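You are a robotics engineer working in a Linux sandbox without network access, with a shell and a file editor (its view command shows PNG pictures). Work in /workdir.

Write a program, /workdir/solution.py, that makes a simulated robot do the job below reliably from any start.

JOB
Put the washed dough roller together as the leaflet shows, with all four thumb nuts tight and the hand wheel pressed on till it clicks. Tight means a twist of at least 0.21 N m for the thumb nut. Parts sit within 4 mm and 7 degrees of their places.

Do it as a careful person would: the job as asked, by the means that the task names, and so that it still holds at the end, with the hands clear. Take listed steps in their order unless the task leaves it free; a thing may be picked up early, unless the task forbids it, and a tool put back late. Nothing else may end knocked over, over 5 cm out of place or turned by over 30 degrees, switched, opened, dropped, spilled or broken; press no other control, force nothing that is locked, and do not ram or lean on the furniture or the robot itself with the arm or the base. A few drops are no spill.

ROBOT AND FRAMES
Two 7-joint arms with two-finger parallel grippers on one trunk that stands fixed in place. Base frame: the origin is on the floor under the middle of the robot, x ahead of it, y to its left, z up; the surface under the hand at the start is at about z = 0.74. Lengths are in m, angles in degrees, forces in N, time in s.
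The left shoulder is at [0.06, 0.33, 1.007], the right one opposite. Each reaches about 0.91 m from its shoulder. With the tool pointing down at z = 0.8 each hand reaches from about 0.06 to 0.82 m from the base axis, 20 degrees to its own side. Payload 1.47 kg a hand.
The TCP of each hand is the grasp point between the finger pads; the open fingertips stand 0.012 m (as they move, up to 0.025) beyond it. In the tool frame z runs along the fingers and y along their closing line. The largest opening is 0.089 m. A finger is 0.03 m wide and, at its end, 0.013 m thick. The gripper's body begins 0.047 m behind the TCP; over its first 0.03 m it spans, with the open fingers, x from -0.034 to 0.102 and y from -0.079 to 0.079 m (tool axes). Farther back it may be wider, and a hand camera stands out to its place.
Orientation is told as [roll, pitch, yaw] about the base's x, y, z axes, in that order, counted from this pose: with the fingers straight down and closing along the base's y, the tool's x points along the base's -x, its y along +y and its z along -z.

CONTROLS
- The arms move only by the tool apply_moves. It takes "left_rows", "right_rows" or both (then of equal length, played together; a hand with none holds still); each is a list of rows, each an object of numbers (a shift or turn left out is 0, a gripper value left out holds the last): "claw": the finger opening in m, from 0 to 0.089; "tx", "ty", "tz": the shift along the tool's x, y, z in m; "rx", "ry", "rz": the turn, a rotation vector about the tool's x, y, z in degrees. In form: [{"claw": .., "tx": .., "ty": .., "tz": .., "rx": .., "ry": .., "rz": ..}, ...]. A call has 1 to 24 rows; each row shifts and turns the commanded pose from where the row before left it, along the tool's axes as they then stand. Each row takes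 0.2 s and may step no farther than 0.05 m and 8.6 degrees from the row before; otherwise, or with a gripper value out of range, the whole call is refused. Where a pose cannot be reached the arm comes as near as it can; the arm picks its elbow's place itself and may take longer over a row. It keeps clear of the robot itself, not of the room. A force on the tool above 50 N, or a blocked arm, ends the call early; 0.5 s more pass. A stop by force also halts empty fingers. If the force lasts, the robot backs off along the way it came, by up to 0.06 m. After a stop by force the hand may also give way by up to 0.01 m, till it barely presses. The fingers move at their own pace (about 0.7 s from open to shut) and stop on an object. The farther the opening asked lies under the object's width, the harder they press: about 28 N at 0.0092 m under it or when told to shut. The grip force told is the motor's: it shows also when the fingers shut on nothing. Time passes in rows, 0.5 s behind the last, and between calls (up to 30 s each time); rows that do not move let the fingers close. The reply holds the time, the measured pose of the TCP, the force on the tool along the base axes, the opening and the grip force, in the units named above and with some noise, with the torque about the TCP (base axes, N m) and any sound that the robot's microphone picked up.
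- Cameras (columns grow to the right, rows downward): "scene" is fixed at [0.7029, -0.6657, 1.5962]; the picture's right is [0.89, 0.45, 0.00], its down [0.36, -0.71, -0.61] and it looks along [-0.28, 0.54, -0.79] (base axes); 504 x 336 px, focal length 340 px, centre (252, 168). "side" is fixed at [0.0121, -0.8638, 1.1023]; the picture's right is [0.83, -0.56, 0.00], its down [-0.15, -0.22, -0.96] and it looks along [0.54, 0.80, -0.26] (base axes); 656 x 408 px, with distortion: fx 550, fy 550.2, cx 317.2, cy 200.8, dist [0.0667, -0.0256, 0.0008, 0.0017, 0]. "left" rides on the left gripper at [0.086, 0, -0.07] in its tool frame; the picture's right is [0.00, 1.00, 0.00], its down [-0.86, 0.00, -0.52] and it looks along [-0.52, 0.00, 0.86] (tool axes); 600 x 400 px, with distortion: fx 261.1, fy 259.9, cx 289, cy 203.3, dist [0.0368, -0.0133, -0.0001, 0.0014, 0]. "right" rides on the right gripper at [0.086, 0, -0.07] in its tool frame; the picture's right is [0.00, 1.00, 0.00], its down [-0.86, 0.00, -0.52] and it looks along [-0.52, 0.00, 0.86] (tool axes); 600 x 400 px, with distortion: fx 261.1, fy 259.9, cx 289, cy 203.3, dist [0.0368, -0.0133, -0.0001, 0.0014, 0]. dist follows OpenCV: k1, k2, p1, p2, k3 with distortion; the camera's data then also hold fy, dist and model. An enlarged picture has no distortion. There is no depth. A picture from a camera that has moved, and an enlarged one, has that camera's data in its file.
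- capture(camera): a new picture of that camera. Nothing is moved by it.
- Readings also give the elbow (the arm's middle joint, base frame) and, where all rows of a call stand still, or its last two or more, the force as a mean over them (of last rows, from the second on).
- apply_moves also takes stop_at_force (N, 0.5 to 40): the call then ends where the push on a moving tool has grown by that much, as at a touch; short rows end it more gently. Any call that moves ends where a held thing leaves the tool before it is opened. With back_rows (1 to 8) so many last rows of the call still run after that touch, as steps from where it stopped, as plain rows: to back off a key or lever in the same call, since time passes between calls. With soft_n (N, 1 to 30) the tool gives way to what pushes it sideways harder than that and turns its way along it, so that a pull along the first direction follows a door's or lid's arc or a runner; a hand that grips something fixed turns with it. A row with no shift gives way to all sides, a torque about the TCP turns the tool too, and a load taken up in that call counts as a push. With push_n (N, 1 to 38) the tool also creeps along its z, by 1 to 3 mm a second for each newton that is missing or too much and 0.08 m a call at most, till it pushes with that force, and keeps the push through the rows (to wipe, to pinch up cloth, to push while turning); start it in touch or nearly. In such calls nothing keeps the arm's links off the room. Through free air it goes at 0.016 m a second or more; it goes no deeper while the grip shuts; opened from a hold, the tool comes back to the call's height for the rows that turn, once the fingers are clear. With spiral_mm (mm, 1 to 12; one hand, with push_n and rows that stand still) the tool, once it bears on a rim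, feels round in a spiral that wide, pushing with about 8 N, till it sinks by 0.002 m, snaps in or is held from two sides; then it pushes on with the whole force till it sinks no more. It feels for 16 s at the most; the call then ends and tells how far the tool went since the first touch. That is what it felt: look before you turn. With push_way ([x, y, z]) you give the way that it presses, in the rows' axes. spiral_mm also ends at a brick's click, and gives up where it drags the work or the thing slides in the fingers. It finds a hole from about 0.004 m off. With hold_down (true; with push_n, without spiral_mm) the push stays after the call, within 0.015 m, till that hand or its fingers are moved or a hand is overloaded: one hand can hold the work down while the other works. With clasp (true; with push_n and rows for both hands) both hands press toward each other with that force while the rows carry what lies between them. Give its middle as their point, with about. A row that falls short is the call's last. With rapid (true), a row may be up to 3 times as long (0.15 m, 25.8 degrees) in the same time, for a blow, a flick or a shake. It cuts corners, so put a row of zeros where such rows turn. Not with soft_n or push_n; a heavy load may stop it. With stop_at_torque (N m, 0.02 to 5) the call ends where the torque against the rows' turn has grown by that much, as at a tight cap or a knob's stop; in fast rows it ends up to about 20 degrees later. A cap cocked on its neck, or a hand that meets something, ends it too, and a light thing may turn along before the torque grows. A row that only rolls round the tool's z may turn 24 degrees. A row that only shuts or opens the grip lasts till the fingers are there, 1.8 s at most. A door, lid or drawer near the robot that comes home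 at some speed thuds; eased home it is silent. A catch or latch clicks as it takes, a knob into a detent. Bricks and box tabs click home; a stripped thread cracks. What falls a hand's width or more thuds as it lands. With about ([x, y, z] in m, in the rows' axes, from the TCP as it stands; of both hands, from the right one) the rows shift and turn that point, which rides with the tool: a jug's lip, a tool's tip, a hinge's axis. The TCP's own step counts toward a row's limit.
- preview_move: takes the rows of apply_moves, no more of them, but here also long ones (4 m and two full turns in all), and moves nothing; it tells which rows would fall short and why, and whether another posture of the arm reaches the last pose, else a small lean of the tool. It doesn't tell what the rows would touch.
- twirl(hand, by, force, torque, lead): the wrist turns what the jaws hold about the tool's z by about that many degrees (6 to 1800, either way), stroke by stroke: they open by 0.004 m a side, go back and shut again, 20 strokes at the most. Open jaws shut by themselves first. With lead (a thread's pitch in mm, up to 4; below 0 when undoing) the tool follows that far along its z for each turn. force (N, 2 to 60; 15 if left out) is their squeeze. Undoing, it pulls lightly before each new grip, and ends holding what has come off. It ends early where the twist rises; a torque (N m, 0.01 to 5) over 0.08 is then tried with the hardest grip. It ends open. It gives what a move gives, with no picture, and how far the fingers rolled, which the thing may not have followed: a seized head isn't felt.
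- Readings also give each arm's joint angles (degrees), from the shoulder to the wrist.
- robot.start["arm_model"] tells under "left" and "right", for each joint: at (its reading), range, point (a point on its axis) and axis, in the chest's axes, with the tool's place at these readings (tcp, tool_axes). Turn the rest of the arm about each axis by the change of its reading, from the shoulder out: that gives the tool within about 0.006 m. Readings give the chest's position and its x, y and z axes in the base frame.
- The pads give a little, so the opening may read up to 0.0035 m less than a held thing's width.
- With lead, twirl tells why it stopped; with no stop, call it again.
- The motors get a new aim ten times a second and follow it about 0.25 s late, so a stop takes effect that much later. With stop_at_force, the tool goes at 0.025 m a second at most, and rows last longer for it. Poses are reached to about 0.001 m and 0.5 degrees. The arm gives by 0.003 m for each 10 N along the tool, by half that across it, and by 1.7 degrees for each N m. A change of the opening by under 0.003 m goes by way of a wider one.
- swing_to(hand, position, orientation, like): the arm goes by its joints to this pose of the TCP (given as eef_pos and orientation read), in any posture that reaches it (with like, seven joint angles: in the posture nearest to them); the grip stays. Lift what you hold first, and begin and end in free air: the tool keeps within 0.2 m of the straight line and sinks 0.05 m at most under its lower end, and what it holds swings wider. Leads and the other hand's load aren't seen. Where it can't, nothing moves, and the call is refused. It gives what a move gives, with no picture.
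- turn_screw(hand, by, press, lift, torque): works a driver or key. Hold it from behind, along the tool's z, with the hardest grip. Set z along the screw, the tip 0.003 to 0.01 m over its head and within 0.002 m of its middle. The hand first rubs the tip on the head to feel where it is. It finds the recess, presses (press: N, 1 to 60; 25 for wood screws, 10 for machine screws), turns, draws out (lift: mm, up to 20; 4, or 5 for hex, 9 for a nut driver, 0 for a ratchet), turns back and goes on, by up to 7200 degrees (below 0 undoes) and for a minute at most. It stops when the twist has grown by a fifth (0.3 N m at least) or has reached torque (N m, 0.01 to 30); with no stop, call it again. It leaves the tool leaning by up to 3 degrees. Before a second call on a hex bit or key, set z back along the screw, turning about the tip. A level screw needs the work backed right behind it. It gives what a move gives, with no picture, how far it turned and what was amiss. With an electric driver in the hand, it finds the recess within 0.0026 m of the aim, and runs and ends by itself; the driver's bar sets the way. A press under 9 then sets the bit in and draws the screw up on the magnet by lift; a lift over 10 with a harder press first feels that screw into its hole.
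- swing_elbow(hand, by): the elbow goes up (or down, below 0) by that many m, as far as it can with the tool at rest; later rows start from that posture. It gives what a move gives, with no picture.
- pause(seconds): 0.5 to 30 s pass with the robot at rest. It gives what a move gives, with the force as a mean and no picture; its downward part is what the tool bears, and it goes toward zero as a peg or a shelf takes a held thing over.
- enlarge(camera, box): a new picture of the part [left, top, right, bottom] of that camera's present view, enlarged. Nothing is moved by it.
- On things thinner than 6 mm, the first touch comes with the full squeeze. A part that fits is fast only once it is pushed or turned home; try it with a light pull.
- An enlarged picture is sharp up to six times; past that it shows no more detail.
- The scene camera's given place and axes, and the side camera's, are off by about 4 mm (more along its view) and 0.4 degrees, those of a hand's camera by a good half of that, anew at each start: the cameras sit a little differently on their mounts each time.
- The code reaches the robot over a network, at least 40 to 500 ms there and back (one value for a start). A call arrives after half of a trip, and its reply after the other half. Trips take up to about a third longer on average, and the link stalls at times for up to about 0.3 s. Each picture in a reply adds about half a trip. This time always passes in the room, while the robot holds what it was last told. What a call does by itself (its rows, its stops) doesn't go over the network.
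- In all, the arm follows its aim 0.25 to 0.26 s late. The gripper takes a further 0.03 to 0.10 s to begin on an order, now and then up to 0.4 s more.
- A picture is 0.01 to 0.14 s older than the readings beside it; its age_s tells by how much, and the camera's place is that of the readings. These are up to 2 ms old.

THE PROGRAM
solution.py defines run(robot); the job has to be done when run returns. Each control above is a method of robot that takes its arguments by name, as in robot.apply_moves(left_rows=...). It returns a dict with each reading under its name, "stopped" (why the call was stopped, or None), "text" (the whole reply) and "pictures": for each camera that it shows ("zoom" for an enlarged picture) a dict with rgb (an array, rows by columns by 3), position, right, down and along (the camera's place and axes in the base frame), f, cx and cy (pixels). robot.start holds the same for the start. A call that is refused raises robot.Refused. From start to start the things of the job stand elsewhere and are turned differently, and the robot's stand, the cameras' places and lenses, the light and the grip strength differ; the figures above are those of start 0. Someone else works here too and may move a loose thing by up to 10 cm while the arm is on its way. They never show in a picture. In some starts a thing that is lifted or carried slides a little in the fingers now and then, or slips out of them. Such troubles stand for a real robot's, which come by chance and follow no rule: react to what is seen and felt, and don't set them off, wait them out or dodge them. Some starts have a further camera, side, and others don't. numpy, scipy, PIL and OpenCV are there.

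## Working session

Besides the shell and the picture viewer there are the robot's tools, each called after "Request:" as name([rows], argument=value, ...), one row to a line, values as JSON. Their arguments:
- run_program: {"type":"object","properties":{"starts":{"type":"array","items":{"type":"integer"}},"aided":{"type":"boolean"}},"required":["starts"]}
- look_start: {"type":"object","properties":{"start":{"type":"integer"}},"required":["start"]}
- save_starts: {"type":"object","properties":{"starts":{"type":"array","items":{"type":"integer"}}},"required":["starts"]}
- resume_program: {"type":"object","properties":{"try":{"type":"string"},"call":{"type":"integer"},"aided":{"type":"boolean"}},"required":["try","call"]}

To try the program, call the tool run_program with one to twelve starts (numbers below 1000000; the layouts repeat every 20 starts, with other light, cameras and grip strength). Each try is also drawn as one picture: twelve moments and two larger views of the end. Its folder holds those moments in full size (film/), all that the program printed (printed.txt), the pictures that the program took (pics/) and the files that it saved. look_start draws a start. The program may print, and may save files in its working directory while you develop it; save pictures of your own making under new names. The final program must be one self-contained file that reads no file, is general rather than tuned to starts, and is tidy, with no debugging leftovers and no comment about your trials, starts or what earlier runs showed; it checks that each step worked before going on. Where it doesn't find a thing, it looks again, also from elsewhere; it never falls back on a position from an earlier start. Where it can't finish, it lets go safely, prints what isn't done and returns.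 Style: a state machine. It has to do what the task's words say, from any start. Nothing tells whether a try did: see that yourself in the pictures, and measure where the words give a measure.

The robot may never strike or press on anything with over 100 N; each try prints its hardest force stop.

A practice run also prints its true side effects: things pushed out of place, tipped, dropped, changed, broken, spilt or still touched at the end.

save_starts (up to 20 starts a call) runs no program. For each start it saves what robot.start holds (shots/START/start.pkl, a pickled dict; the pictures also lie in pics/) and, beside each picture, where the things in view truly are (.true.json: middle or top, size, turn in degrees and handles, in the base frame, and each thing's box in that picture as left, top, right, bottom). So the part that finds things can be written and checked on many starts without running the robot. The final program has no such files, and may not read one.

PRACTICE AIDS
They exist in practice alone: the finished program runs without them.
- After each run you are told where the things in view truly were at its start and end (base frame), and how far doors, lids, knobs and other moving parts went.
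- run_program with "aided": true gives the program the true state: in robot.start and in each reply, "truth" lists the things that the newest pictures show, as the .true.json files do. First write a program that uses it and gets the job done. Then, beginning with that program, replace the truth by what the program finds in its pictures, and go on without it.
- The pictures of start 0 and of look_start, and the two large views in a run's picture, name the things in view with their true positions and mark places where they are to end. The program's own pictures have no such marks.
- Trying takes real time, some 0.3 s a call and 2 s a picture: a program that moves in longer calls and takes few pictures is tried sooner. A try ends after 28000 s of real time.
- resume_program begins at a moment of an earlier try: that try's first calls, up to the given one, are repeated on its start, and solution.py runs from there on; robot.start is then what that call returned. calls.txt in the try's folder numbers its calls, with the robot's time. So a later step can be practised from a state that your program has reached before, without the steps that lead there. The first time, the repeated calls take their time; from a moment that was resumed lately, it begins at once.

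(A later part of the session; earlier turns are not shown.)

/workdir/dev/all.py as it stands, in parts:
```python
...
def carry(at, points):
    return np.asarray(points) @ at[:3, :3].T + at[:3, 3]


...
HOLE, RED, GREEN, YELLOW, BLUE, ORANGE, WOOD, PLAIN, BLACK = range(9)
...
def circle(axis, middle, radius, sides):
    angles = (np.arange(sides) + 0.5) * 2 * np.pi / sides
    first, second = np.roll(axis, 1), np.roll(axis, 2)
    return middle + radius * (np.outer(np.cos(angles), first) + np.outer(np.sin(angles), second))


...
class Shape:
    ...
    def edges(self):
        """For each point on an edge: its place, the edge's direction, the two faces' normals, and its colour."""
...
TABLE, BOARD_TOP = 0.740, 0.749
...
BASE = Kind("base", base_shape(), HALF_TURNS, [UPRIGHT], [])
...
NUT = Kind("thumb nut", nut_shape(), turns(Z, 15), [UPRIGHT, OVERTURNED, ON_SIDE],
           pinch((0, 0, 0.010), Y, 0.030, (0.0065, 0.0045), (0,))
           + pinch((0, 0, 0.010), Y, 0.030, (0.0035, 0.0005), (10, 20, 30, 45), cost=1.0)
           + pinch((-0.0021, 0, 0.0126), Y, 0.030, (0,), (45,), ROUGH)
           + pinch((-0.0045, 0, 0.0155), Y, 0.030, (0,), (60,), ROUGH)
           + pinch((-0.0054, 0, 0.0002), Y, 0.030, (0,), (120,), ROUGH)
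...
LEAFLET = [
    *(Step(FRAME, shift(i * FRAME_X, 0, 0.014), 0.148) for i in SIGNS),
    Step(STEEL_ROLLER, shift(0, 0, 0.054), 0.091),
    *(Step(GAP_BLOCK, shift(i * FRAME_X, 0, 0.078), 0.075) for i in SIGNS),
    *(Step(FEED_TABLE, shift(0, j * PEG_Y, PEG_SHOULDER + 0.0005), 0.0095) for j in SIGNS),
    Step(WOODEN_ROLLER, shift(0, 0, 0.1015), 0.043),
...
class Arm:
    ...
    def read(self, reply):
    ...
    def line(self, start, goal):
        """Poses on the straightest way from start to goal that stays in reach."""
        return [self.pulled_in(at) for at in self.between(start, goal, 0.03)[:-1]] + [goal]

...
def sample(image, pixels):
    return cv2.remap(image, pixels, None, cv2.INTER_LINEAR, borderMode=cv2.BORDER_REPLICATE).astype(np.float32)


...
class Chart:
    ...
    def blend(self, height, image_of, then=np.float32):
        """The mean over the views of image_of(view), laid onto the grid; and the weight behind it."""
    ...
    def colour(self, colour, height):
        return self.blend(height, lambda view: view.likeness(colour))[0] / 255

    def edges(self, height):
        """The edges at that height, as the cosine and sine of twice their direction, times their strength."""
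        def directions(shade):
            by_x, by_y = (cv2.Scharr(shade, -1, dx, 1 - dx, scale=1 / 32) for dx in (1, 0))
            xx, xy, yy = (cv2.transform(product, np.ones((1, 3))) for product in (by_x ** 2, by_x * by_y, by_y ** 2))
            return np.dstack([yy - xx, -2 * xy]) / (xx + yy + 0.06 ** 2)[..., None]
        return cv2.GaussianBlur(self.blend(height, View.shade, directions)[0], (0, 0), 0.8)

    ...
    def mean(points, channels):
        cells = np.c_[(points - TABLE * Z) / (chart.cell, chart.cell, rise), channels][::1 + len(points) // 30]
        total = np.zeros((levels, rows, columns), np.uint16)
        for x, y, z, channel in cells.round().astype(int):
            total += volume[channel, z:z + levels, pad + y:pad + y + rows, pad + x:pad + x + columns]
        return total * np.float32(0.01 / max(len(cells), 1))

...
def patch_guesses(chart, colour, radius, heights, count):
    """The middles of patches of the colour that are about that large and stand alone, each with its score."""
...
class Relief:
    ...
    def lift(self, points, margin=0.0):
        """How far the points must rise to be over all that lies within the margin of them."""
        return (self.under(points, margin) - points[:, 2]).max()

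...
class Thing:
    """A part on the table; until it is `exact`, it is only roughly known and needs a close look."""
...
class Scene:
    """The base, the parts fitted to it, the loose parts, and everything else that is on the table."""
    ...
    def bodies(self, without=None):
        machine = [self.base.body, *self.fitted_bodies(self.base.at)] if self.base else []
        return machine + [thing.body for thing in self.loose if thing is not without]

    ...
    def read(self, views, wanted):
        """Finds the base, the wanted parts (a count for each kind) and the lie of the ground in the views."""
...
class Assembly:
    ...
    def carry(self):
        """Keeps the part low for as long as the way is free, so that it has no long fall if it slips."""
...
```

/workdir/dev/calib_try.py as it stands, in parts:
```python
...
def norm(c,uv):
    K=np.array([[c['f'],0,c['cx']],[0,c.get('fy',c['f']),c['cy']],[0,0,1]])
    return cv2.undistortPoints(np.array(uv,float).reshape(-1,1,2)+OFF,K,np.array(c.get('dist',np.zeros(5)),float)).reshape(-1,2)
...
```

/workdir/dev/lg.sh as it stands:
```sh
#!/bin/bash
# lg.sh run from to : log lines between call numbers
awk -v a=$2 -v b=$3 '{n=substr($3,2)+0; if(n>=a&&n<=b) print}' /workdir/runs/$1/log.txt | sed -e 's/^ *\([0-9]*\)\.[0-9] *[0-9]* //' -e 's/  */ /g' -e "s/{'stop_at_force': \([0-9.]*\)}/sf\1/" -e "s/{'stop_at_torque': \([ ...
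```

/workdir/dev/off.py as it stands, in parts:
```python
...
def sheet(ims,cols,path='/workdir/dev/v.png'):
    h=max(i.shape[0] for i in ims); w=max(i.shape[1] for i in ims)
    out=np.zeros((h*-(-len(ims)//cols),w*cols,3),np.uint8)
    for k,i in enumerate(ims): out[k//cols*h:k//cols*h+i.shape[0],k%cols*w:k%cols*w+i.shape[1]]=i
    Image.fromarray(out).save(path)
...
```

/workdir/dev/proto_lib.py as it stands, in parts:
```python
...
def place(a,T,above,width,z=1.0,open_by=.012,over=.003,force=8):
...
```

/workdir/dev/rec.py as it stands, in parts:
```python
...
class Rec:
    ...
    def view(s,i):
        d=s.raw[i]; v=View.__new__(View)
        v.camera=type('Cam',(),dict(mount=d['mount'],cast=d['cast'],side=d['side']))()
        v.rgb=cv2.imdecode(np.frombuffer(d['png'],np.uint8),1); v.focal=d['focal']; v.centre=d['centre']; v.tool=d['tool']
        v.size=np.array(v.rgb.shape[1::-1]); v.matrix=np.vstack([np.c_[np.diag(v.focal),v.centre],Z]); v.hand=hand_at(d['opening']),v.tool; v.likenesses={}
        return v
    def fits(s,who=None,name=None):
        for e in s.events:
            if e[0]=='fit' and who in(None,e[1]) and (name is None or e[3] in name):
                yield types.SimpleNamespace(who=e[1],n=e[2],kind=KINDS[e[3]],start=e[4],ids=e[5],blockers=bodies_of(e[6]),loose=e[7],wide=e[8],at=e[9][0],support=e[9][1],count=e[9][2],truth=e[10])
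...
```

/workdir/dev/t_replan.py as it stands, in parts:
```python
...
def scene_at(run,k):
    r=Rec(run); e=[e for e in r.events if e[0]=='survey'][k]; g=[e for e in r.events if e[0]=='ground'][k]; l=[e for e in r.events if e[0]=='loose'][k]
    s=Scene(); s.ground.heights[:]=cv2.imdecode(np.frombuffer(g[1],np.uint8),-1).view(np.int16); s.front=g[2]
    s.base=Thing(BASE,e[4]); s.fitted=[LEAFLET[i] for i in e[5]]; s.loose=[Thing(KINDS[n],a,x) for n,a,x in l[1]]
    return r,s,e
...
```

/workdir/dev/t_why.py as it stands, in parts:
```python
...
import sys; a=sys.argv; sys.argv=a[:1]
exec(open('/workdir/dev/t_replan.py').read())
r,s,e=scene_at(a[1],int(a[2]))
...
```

```bash
cd /workdir && W=170 dev/lg.sh 030_start248 136 150 | cut -c1-170;  W=170 dev/lg.sh 030_start248 218 240
```

```text
#136 preview left hand would fall short: row 4 (row 4: the arm would meet the other arm; short by 0.081 m and 0.0 degrees; no clear posture reaches the last pose from her
#137 plan left cost 7.0 grip p[0. 7.1 19.5] z[0. -0.3 -0.9] w0.028 open 0.046 pick 0.1 goal ('RELAY', array([360., -135., 765.])) 2.2s
#137 PICK gap block
#138 l 24r p[275.5 -166.6 849.6] o(-0.9 1.8 171.3) F[0.1 0.1 0.1] w36.9 
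#139 l 4r p[278.6 -220.7 827.9] o(-0.7 1.8 168.5) F[0.2 -0.3 0. ] w36.9 
#140 l 1r p[278.6 -220.6 828. ] o(-0.7 1.8 168.5) F[-0.1 -0. -0.3] w45.7 
#141 fit pick gap block v[34, 32, 33] sup 0.66 n 403 d[0.2 -0.4 -0.6] r[-1.2 -2.2 1.4] 
#141 fit pick gap block v[34] sup 0.63 n 118 d[-0.4 0.2 0.1] r[0.3 0.8 0.3] 
#142 l 8r sf5 p[277.3 -220. 786.7] o(0. 4.6 169.5) F[0. -0.4 -0.3] w45.7 
#143 l 6r sf5 p[278.7 -220.8 776.3] o(0. 4.6 170. ) F[0.1 0.2 0.1] w45.7 
#144 l 1r p[278.7 -220.8 776.4] o(0. 4.6 170. ) F[0.1 0.2 0.1] w28.0 
#145 l 6r p[278.1 -221. 800.9] o(0. 4.6 170. ) F[0.2 0. -0.3] w27.8 
#145 SET_DOWN gap block
#146 l 3r p[278. -221.1 811.6] o(0. 4.6 170. ) F[0.1 0. -0.2] w27.8 
#147 l 8r p[365.6 -139.5 839.7] o(0.3 -20.2 134.7) F[0.6 0.1 0.5] w0.0 
#147 TROUBLE set_down Dropped('the gap block has left the fingers')
#147 RECOVER gap block
#148 l 14r p[365. -139.5 839.2] o(0.3 -20.2 134.7) F[0. 0.3 -0.1] w0.0 stopped in row 1 (left hand): the held thing left the tool
#148 SURVEY gap block
#149 l 5r p[366.8 -139.7 915.9] o(0.2 -20.2 134.7) F[-0.3 -0. 0.6] w0.0 
#150 l 22r p[605.6 388.5 1048. ] o(0.1 -8. 80. ) F[0.3 0.1 -0.1] w0.0 
#218 l swing p[496.2 240.2 1028.9] o(0.1 -0.1 159.8) F[-0.4 0.6 -1. ] w36.8 
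#219 fit check gap block v[52, 53] sup 0.65 n 220 d[0.6 0.5 0.3] r[0.1 -0.1 -0.1] 
#219 fit check gap block v[52, 53] sup 0.68 n 220 d[0.7 0.5 0.3] r[-0.2 -0.6 0. ] 
#219 CHOOSE gap block
#219 PLAN feed table
#220 plan left cost 1.7 grip p[63. -22.4 37.4] z[0. 0.2 -1. ] w0.006 open 0.024 pick 0.2 goal [0. 54. 64.5] 0.3s
#220 PICK feed table
#221 l swing p[507.7 391.2 841. ] o(0.2 -9.4 179.9) F[0.1 -0.4 -0.3] w36.8 
#222 l 1r p[507.2 391.9 841. ] o(0.2 -9.4 179.9) F[0. -0. -0.] w23.5 
#223 fit pick feed table v[54] sup 0.62 n 135 d[-0.3 0.1 -0.1] r[0.1 0.3 0.1] 
#223 fit pick feed table v[54] sup 0.62 n 135 d[-0. -0. -0.] r[0. 0. 0.] 
#224 l 8r sf5 p[506.9 391.6 794.2] o(0.2 -9.4 179.9) F[0.1 0.1 -0.2] w23.5 
#225 l 6r sf5 p[508.5 392.7 786.3] o(0.2 -9.4 179.9) F[-0.1 -0. -0.1] w23.5 
#226 l 3r p[506.8 392.3 786.3] o(-0.2 -9.7 -179.5) F[-0.1 -0.5 -0.1] w23.5 
#227 l 1r p[507.1 392.2 786. ] o(-0.1 -9.6 -179.5) F[-0.1 -0.4 1.7] w6.0 
#228 l 6r p[506.3 391.4 810.9] o(-0.3 -9.7 -179.5) F[0.2 0.1 -0.5] w6.0 
#228 CARRY feed table
#229 l 7r p[506. 392.6 961.7] o(-0.1 -9.6 -179.6) F[-0.1 0.1 -0.6] w6.0 
#230 l swing p[568.6 91.2 960.5] o(0.2 -10. 138.8) F[-0.7 -0.1 -1.2] w6.0 
#231 fit measure feed table v[55] sup 0.14 n 116 d[-0.1 0.1 0.3] r[-0. 0. 0.] 
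#231 fit measure feed table v[55] sup 0.22 n 120 d[8.5 -7.7 -4.9] r[-8.8 -10.2 0.1] 
#231 fit measure base v[55] sup 0.42 n 84 d[-0.5 0.2 -0. ] r[0. 0. -0.1] 
#231 fit measure base v[55] sup 0.47 n 84 d[-1.8 0.7 0. ] r[0. 0. 0.2] 
#231 TROUBLE carry Trouble('the feed table cannot be brought home in this grip')
#231 SET_DOWN feed table
#232 l swing p[477.9 391.4 962.4] o(0.2 -9.1 179.9) F[0.1 0.1 -0.3] w6.0 
#233 l 7r p[476. 392.3 840.7] o(0.6 -9. -179.7) F[0. -0.1 -1.1] w6.0 
#234 l 7r sf3 p[475.2 391.8 795.4] o(0.1 -8.7 179.9) F[0.3 0. -0.8] w6.0 
#235 l 14r sf3 p[476.7 392.9 786.3] o(0.2 -8.7 179.9) F[-0.4 -0.3 0. ] w6.0 STOP
#236 l 1r p[476.3 392.6 786.2] o(0.2 -8.7 179.9) F[0. 0.1 0.3] w14.9 
#237 l 7r p[475.9 393.1 830.3] o(0.2 -8.7 179.9) F[-0.4 0.2 0.2] w14.9 
#237 RECOVER feed table
#238 l 14r p[476.4 392.1 1010.5] o(0.2 -8.7 179.9) F[-0.4 0.1 0.1] w14.9 
#238 SURVEY feed table
#239 l swing p[444.4 510.7 1054.4] o(0.2 0.1 100. ) F[-0.3 0.5 -0.8] w14.9 
#240 l 1r p[444.5 510.4 1054.4] o(0.2 0.1 100. ) F[0.1 -0.1 -0. ] w88.9 
```

```bash
cd /workdir && W=170 dev/lg.sh 030_start251 503 530;  W=230 dev/lg.sh 030_start257 468 590 | grep -v " [lr] swing\| [lr] [0-9]*r "
```

```text
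#503 r swing p[423.9 -395. 964.3] o(-0.3 0. 139. ) F[0.6 -0.1 0.2] w43.9 head pan, tilt: [-2.9, 52.5] 
#504 orient hand wheel v[94, 95] sup 0.67/0.61 n 381 d[1.3 1.3 -0.6] z[-0.1 0.2 10. ] 0.3s
#504 PLAN hand wheel
#505 plan right cost 2.1 grip p[5.7 0. 15.1] z[-0.2 0. -1. ] w0.052 open 0.070 pick 0.5 goal [118. 0. 54.] 0.4s
#505 PICK hand wheel
#506 r swing p[550.8 -346.5 844.2] o(1. 10.4 -90.9) F[0.2 0.3 -0.1] w43.9 head pan, tilt: [-2.9, 52.5] 
#507 r 1r p[550.8 -347.5 844.2] o(1. 10.4 -90.9) F[-0.1 0. -0.2] w70.2 head pan, tilt: [-2.9, 52.5] 
#508 fit pick hand wheel v[96, 94, 95] sup 0.67 n 580 d[0. -0. -0.1] r[-0.4 -0.3 -0. ] 
#508 fit pick hand wheel v[96] sup 0.69 n 199 d[-0.1 -0.2 -0.1] r[-0.6 -0. -0.1] 
#509 r 8r sf5 p[550.6 -346.1 797.4] o(1. 9.9 -90.9) F[0.1 0.2 -0.1] w70.2 head pan, tilt: [-2.9, 52.5] 
#510 r 6r sf5 p[551.1 -347.5 788.2] o(1.3 9.8 -90.5) F[-0.1 0.2 0.1] w70.2 head pan, tilt: [-2.9, 52.5] 
#511 r 1r p[551.1 -347.5 788.3] o(1.3 9.8 -90.5) F[0.1 -0.2 0.1] w52.1 head pan, tilt: [-2.9, 52.5] 
#512 r 6r p[551.6 -347. 814.2] o(1.3 9.8 -90.5) F[-0.1 0. -0.6] w52.1 head pan, tilt: [-2.9, 52.5] 
#512 CARRY hand wheel
#513 r 3r p[551.8 -347.8 821.4] o(1.3 9.8 -90.5) F[0.3 -0.3 -0.5] w52.1 head pan, tilt: [-2.9, 52.5] 
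#514 r swing p[467.6 -199.5 826.2] o(0.6 7.7 -132.1) F[0.7 0.1 -0.1] w52.1 head pan, tilt: [-2.9, 52.5] 
#515 r 7r p[468.4 -200.3 965.3] o(0.6 7.7 -132.2) F[-0.4 -0.2 -0.2] w52.1 head pan, tilt: [-2.9, 52.5] 
#516 r swing p[357.7 -55.1 963.7] o(0. 9.9 -173.7) F[-0.3 -0.2 -0.7] w52.1 head pan, tilt: [-2.9, 52.5] 
#517 fit measure hand wheel v[97] sup 0.65 n 193 d[0.3 0.1 -0.2] r[0. -0.3 -0.1] 
#517 fit measure hand wheel v[97] sup 0.64 n 193 d[0.3 0.2 -0.2] r[0.1 -0.3 -0.2] 
#517 fit measure base v[97] sup 0.68 n 51 d[0.3 0. -0. ] r[0. 0. -0.] 
#517 fit measure base v[97] sup 0.68 n 51 d[0.3 -0. -0. ] r[0. 0. -0.1] 
#517 INSERT hand wheel
#518 r 19r sf5 p[362.1 -55.5 808.9] o(0. 9.8 -173.7) F[-0.2 -0. -0.7] w52.1 head pan, tilt: [-2.9, 52.5] 
#519 r 3r p[361.4 -54.6 808. ] o(0. 9.8 -173.7) F[-0.2 -0.2 -0.8] w52.1 head pan, tilt: [-2.9, 52.5] 
#520 r 11r sf5 p[370.4 -54.2 806.5] o(0. 9.8 -173.7) F[-0.1 0.4 -1.6] w52.1 head pan, tilt: [-2.9, 52.5] STOP
#521 r 9r {'stop_at_force': np.float64(12.056025185423778)} p[355.6 -55.2 809. ] o(-0.1 9.4 -173.7) F[-0.2 0. -0.1] w52.1 head pan, tilt: [-2.9, 52.5] 
#522 fit measure hand wheel v[98] sup 0.27 n 195 d[-0.8 0.1 0.4] r[-0.3 2.6 -0. ] 
#522 fit measure hand wheel v[98] sup 0.29 n 195 d[-1.9 -0.2 -0.4] r[-0.2 3.8 0.3] 
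#522 TROUBLE insert Trouble('it is not clear how the hand wheel lies in the fingers')
#522 SET_DOWN hand wheel
#523 r 8r p[354.2 -55.6 967.2] o(-0.1 9.4 -173.7) F[-0.3 -0.2 -0.2] w52.1 head pan, tilt: [-2.9, 52.5] 
#524 r swing p[551.5 -348.3 968.3] o(1.2 9.7 -90.9) F[1.1 0.3 -1.5] w52.1 head pan, tilt: [-2.9, 52.5] 
#525 r 7r p[551.5 -348.5 843.6] o(1.1 9.7 -90.3) F[-0. 0.5 -0.7] w52.1 head pan, tilt: [-2.9, 52.5] 
#526 r 7r sf3 p[551.3 -348. 798.1] o(1.5 9.7 -90.8) F[-0. 0. -0.5] w52.1 head pan, tilt: [-2.9, 52.5] 
#527 r 13r sf3 p[551.8 -346.7 788.5] o(1.2 9.7 -90.5) F[-0.2 -0.7 0.6] w52.1 head pan, tilt: [-2.9, 52.5] STOP
#528 r 1r p[551.4 -346.7 788.5] o(1.2 9.7 -90.5) F[0. 0.1 -0. ] w60.6 head pan, tilt: [-2.9, 52.5] 
#529 r 7r p[550.5 -346.7 832.9] o(1.2 9.7 -90.5) F[0.1 0.1 0.1] w60.6 head pan, tilt: [-2.9, 52.5] 
#529 RECOVER hand wheel
#530 r 14r p[551.9 -346.6 1010.5] o(1.2 9.7 -90.5) F[0.1 -0.1 0. ] w60.6 head pan, tilt: [-2.9, 52.5] 
#530 SURVEY hand wheel
#468 fit check thumb nut v[85, 86] sup 0.60 n 166 d[0.1 0. -0.3] r[0. 0.2 -0. ] 
#468 fit check thumb nut v[85, 86] sup 0.61 n 163 d[-0. 0. -0.4] r[0.4 1.2 -0.1] 
#468 CHOOSE thumb nut
#473 fit either_way_up thumb nut v[87, 88] sup 0.37 n 210 d[0. 0.2 -0.5] r[0. 4.6 1.4] 
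#473 orient thumb nut v[87, 88] sup 0.56/0.51 n 164 d[0.3 -3.2 -0.1] z[0.2 0.1 10. ] 0.4s
#473 PLAN thumb nut
#474 plan right cost 0.1 grip p[0. 0. 28.2] z[0. 0. -1.] w0.03 open 0.048 pick 0.1 goal [-85. -36. 147.] 0.0s
#474 PICK thumb nut
#477 fit pick thumb nut v[89, 87, 88] sup 0.37 n 249 d[-0. -0. 0.1] r[0.2 0.1 0.3] 
#477 fit pick thumb nut v[89] sup 0.01 n 83 d[-0. 0.1 0.1] r[-0.1 -0. -0. ] 
#477 TROUBLE pick Trouble('the thumb nut is no longer there')
#477 RECOVER thumb nut
#478 SURVEY thumb nut
#501 fit find_base base v10 sup 0.52 n 477 d[0.2 -0.1 -0. ] r[0. 0. 0.] 
#501 scene [('base', [465, 37, 746]), ('hand wheel', [612, -299, 775]), ('thumb nut', [398, -13, 747])] front 0.34950000000000003
#501 CHOOSE thumb nut
#505 fit either_way_up thumb nut v[100, 101] sup 0.48 n 58 d[0.1 -0.1 -0.5] r[0. -0.1 -0.1] 
#505 orient thumb nut v[100, 101] sup 0.48/0.07 n 58 d[11.1 6.8 8.3] z[1.1 -9.6 -2.4] 0.4s
#505 TROUBLE choose Trouble('the thumb nut is not where it was seen')
#505 RECOVER thumb nut
#506 SURVEY thumb nut
#527 fit find_base base v10 sup 0.52 n 433 d[0. 0.1 0. ] r[0. 0. -0.1] 
#527 scene [('base', [465, 37, 746]), ('hand wheel', [610, -299, 775]), ('thumb nut', [534, 111, 747])] front 0.34950000000000003
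#527 CHOOSE thumb nut
#531 fit either_way_up thumb nut v[112, 113] sup 0.21 n 169 d[-0.6 0.2 -2.1] r[0.6 -0.4 -0.7] 
#531 orient thumb nut v[112, 113] sup 0.27/0.07 n 158 d[-7.6 -1.8 7.1] z[9.6 1.1 -2.6] 0.4s
#531 TROUBLE choose Trouble('the thumb nut is not where it was seen')
#531 RECOVER thumb nut
#532 SURVEY thumb nut
#553 fit find_base base v10 sup 0.60 n 467 d[-0.2 -0. -0. ] r[0. 0. 0.] 
#553 scene [('base', [465, 37, 746]), ('hand wheel', [608, -299, 775]), ('thumb nut', [886, 323, 968])] front 0.34950000000000003
#553 CHOOSE thumb nut
#553 TROUBLE choose Trouble('there is no good look at the thumb nut')
#553 RECOVER thumb nut
#554 SURVEY thumb nut
#575 fit find_base base v10 sup 0.53 n 471 d[0.1 -0.1 -0. ] r[0. 0. 0.] 
#575 scene [('base', [465, 37, 745]), ('hand wheel', [612, -299, 775]), ('thumb nut', [610, -419, 747])] front 0.34950000000000003
#575 CHOOSE thumb nut
#579 fit either_way_up thumb nut v[134, 135] sup 0.37 n 213 d[0.2 0.2 -0.6] r[-1.4 3.1 -0.6] 
#579 orient thumb nut v[134, 135] sup 0.53/0.44 n 164 d[0.3 -5. -0.1] z[-0. 0.2 10. ] 0.4s
#579 PLAN thumb nut
#580 plan right cost 0.1 grip p[0. 0. 28.2] z[0. 0. -1.] w0.03 open 0.048 pick 0.1 goal [-85. -36. 147.] 0.0s
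#580 PICK thumb nut
#583 fit pick thumb nut v[136, 134, 135] sup 0.53 n 249 d[-0.1 -0. 0.1] r[-0.5 -0.4 -0.1] 
#583 fit pick thumb nut v[136] sup 0.63 n 84 d[-0.3 0.1 0.1] r[-0.6 -0.1 0.1] 
#587 CARRY thumb nut
#590 fit measure thumb nut v[137] sup 0.68 n 75 d[0.1 -0.2 -0.1] r[-0.3 0.2 0. ] 
#590 fit measure thumb nut v[137] sup 0.68 n 77 d[0. -0.5 -0.3] r[-0.6 0.5 -0. ] 
#590 fit measure base v[137] sup 0.55 n 60 d[0.1 -0.2 -0. ] r[0. 0. -0.] 
#590 fit measure base v[137] sup 0.53 n 58 d[0.1 -0.2 -0. ] r[0. 0. -0.1] 
#590 INSERT thumb nut
```

```bash
cd /workdir && cat > dev/t_n1.py <<'E'
import sys; a=sys.argv; sys.argv=a[:1]
exec(open('/workdir/dev/t_replan.py').read())
ims=[]
for k in map(int,a[2:]):
    r,s,e=scene_at(a[1],k); views=[r.view(i) for i in e[2]]
    big=[t for t in s.loose if not t.kind.patch]; s.loose=[t for t in s.loose if t.kind is not NUT]
    chart=s.chart(views,.002,s.bodies(),s.front+.002)
    for p,sc in patch_guesses(chart,BLACK,NUT.patch,np.array([TABLE,BOARD_TOP])+1.2*.0075,6): print(k,p*1000,round(sc,2),s.ground.lift(p[None]))
    im=chart.blend(TABLE+.009,lambda v:v.rgb)[0].clip(0,255).astype(np.uint8); t=(chart.colour(BLACK,TABLE+.009)*255).astype(np.uint8)
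    ims+=[np.ascontiguousarray(x[::-1,::-1].transpose(1,0,2)) for x in (im,np.dstack([t]*3))]
sheet(ims,2)
E
python3 dev/t_n1.py 030_start257 1 2 3 4
```

```text
1 [879.5  127.36 749.  ] 0.56 0.19289999999999996
1 [809.5  151.36 749.  ] 0.51 0.07499999999999996
1 [397.5  -12.64 749.  ] 0.36 -0.009000000000000008
1 [ 611.5  -418.64  749.  ] 0.36 -0.009000000000000008
1 [551.5   41.36 749.  ] 0.32 -0.009000000000000008
1 [841.5  -96.64 749.  ] 0.31 0.10809999999999997
2 [533.5 111.3 749. ] 0.39 -0.009000000000000008
2 [ 611.5 -414.7  749. ] 0.28 -0.009000000000000008
2 [551.5  43.3 749. ] 0.26 -0.009000000000000008
2 [807.5 -66.7 758. ] 0.26 0.044399999999999995
2 [ 429.5 -454.7  749. ] 0.25 -0.009000000000000008
2 [887.5 323.3 749. ] 0.25 -0.009000000000000008
3 [885.5  321.41 749.  ] 0.39 -0.009000000000000008
3 [ 609.5  -416.59  749.  ] 0.37 -0.009000000000000008
3 [801.5  147.41 758.  ] 0.37 0.051899999999999946
3 [551.5   51.41 758.  ] 0.31 -0.018000000000000016
3 [ 425.5  -448.59  758.  ] 0.31 -0.018000000000000016
3 [873.5   95.41 749.  ] 0.3 0.1815
4 [877.5  127.36 749.  ] 0.56 0.19130000000000003
4 [809.5  151.36 749.  ] 0.51 0.07520000000000004
4 [397.5  -20.64 758.  ] 0.37 -0.018000000000000016
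4 [ 609.5  -418.64  749.  ] 0.36 -0.009000000000000008
4 [551.5   43.36 749.  ] 0.33 -0.009000000000000008
4 [841.5  -96.64 749.  ] 0.3 0.10899999999999999
```

View /workdir/dev/v.png

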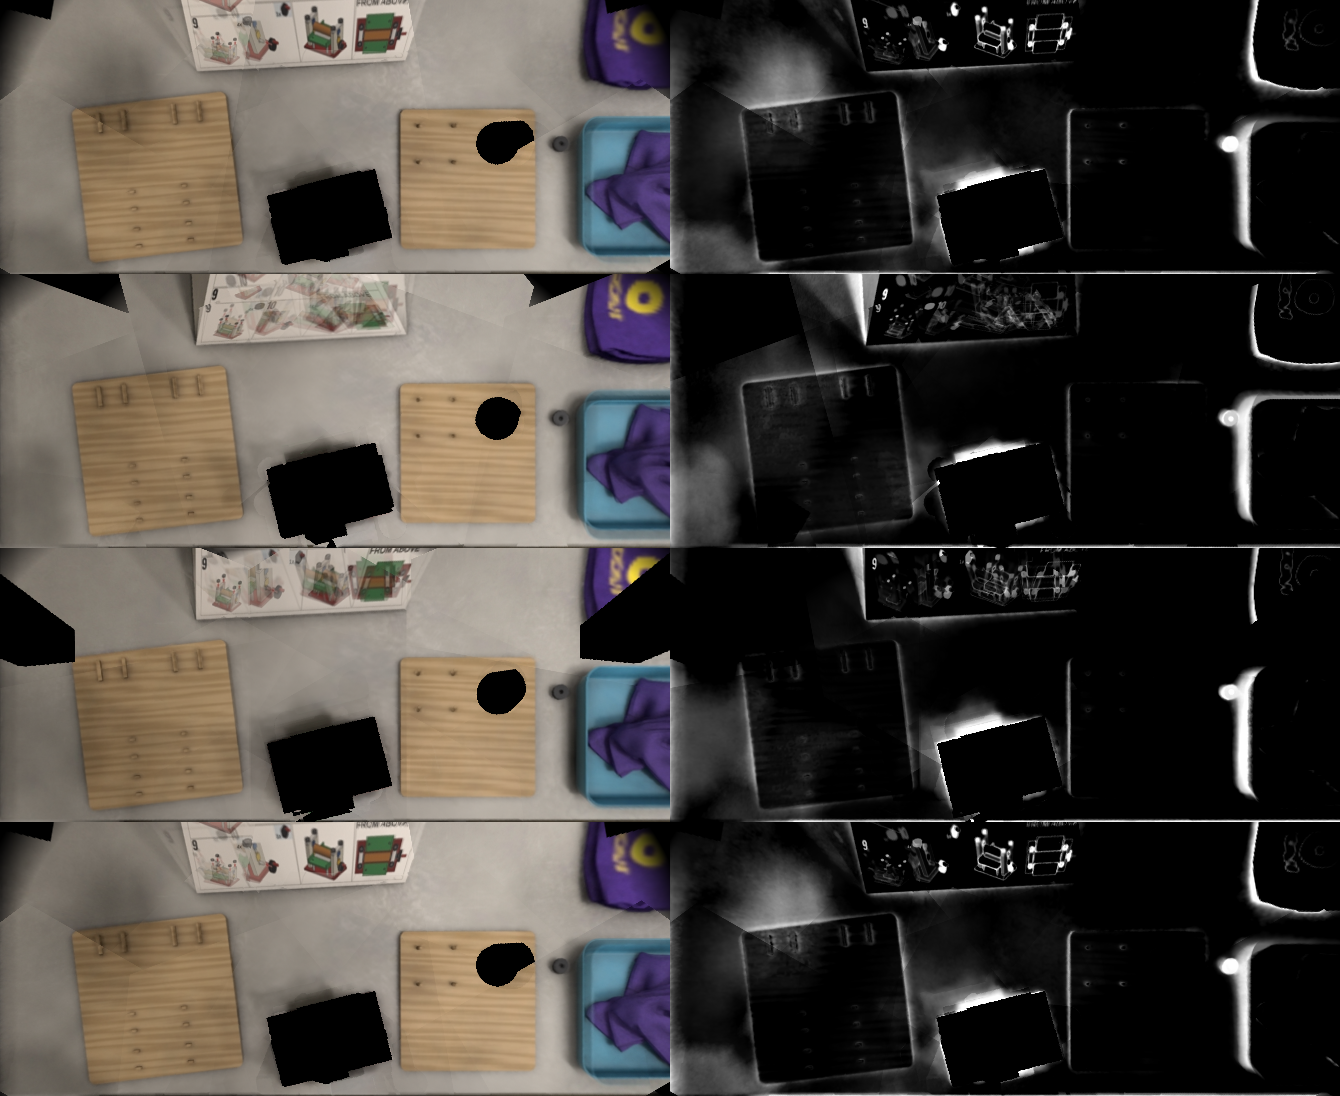

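```bash
cd /workdir && cat > dev/t_n2.py <<'E'
import sys; a=sys.argv; sys.argv=a[:1]
exec(open('/workdir/dev/t_replan.py').read())
def enclosure(edges, chart, place, radius):
    angles = np.arange(24) * np.pi / 12
    ring = np.linspace(0.5, 1.5, 13)[:, None, None] * radius * np.c_[np.cos(angles), np.sin(angles)]
    e = sample(edges, np.float32((place[:2] + ring - chart.low) / chart.cell))
    met = -(e * np.c_[np.cos(2 * angles), np.sin(2 * angles)]).sum(2)
    m=met.max(0)
    return m.mean(), np.sort(m)[:12].mean()
for run in a[1:]:
    r=Rec(run); ev=r.events; idx=[i for i,e in enumerate(ev) if e[0]=='survey']
    for k,i0 in enumerate(idx):
        e=ev[i0]
        try:
            g=[x for x in ev[i0:] if x[0]=='ground'][0]; l=[x for x in ev[i0:] if x[0]=='loose'][0]
        except IndexError: continue
        if 'thumb nut' not in e[3]: continue
        if k and k%2 and e[3]['thumb nut']==4: continue
        s=Scene(); s.ground.heights[:]=cv2.imdecode(np.frombuffer(g[1],np.uint8),-1).view(np.int16); s.front=g[2]
        s.base=Thing(BASE,e[4] if e[4] is not None else [f for f in r.fits('measure') if f.kind is BASE][0].start); s.fitted=[LEAFLET[i] for i in e[5]]; s.loose=[Thing(KINDS[n],x,y) for n,x,y in l[1] if n!='thumb nut']
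        good=[carry(x[7][0],NUT.core) for x in ev[i0:] if x[0]=='orient' and x[2]=='thumb nut' and x[7][1]>.45]
        views=[r.view(i) for i in e[2]]; chart=s.chart(views,.002,s.bodies(),s.front+.002)
        hs=np.array([TABLE,BOARD_TOP])+1.2*.0075; ed={h:chart.edges(h) for h in hs}
        for p,sc in patch_guesses(chart,BLACK,NUT.patch,hs,e[3]['thumb nut']+4):
            if s.ground.lift(p[None])<.01:
                print(run,k,int(any(np.linalg.norm((p-x)[:2])<.015 for x in good)),*np.round([sc,*enclosure(ed[p[2]],chart,p,NUT.patch)],2),*(p*1000).astype(int),flush=True)
E
R=$(cd runs; ls -d 030* 029* 027*); A=$(echo "$R" | awk 'NR%2'); B=$(echo "$R" | awk 'NR%2==0')
(timeout 570 python3 dev/t_n2.py $A > dev/n2a.txt 2>&1 &); timeout 570 python3 dev/t_n2.py $B > dev/n2b.txt 2>&1; sleep 5; wc -l dev/n2?.txt; tail -2 dev/n2a.txt
```

```text
  267 dev/n2a.txt
  255 dev/n2b.txt
  522 total
030_start256 0 0 0.27 0.18 -0.21 372 -350 749
030_start256 0 0 0.27 0.09 -0.13 522 259 749
```

```bash
cd /workdir && cat > /tmp/p.py <<'E'
import numpy as np,cv2
rows=[l.split() for f in('dev/n2a.txt','dev/n2b.txt') for l in open(f) if l[0]=='0']
im=np.full((600,1200,3),255,np.uint8)
for r in rows:
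    g=int(r[2]); sc,m,lo=map(float,r[3:6])
    for k,v in enumerate((m,lo)): cv2.circle(im,(int(k*600+sc*560),int(450-v*430)),3,(0,160,0) if g else (0,0,255),-1)
for k in(0,1):
    for t in np.arange(0,1.01,.2): cv2.line(im,(k*600,int(450-t*430)),(k*600+560,int(450-t*430)),(200,200,200)); cv2.line(im,(int(k*600+t*560),0),(int(k*600+t*560),600),(200,200,200))
cv2.imwrite('dev/v.png',im)
print('neg, high'); [print(*r) for r in rows if r[2]=='0' and float(r[5])>.3]
print('pos, low'); [print(*r) for r in rows if r[2]=='1' and float(r[5])<.3]
E
python3 /tmp/p.py
```

```text
neg, high
029_start230 0 0 0.79 0.67 0.6 694 -90 749
029_start230 12 0 0.31 0.55 0.38 662 -354 758
029_start230 15 0 0.29 0.58 0.42 660 -354 758
029_start235 0 0 0.62 0.65 0.54 302 -310 749
029_start235 2 0 0.76 0.76 0.73 376 40 749
029_start235 2 0 0.67 0.74 0.67 302 -315 749
029_start235 6 0 0.59 0.76 0.65 296 -329 758
029_start235 6 0 0.42 0.6 0.34 360 -309 749
029_start235 8 0 0.5 0.69 0.6 290 -332 749
029_start235 8 0 0.39 0.61 0.4 358 -310 749
029_start235 10 0 0.53 0.69 0.59 288 -333 749
029_start235 10 0 0.37 0.6 0.4 358 -311 749
029_start235 10 0 0.26 0.48 0.35 510 -205 758
029_start235 12 0 0.59 0.77 0.68 296 -329 758
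029_start235 12 0 0.42 0.61 0.35 360 -309 749
029_start235 13 0 0.55 0.73 0.65 290 -333 749
029_start235 13 0 0.38 0.58 0.37 358 -311 749
029_start235 14 0 0.51 0.69 0.6 290 -333 749
029_start235 14 0 0.39 0.61 0.39 358 -311 749
029_start235 15 0 0.6 0.75 0.63 296 -329 758
029_start235 15 0 0.43 0.61 0.33 360 -309 749
029_start235 16 0 0.54 0.74 0.64 290 -333 749
029_start235 16 0 0.37 0.6 0.4 358 -311 749
pos, low
029_start230 10 1 0.7 0.41 0.18 672 -61 758
029_start230 13 1 0.7 0.42 0.16 672 -63 749
029_start230 16 1 0.7 0.41 0.15 672 -63 749
029_start230 19 1 0.71 0.4 0.2 674 -64 749
029_start235 0 1 0.39 0.54 0.27 360 -306 749
029_start235 13 1 0.53 0.36 0.09 346 78 749
029_start235 14 1 0.34 0.09 -0.1 346 70 749
030_start255 0 1 0.39 0.56 0.29 354 -311 749
030_start257 1 1 0.36 0.06 -0.16 397 -12 749
```

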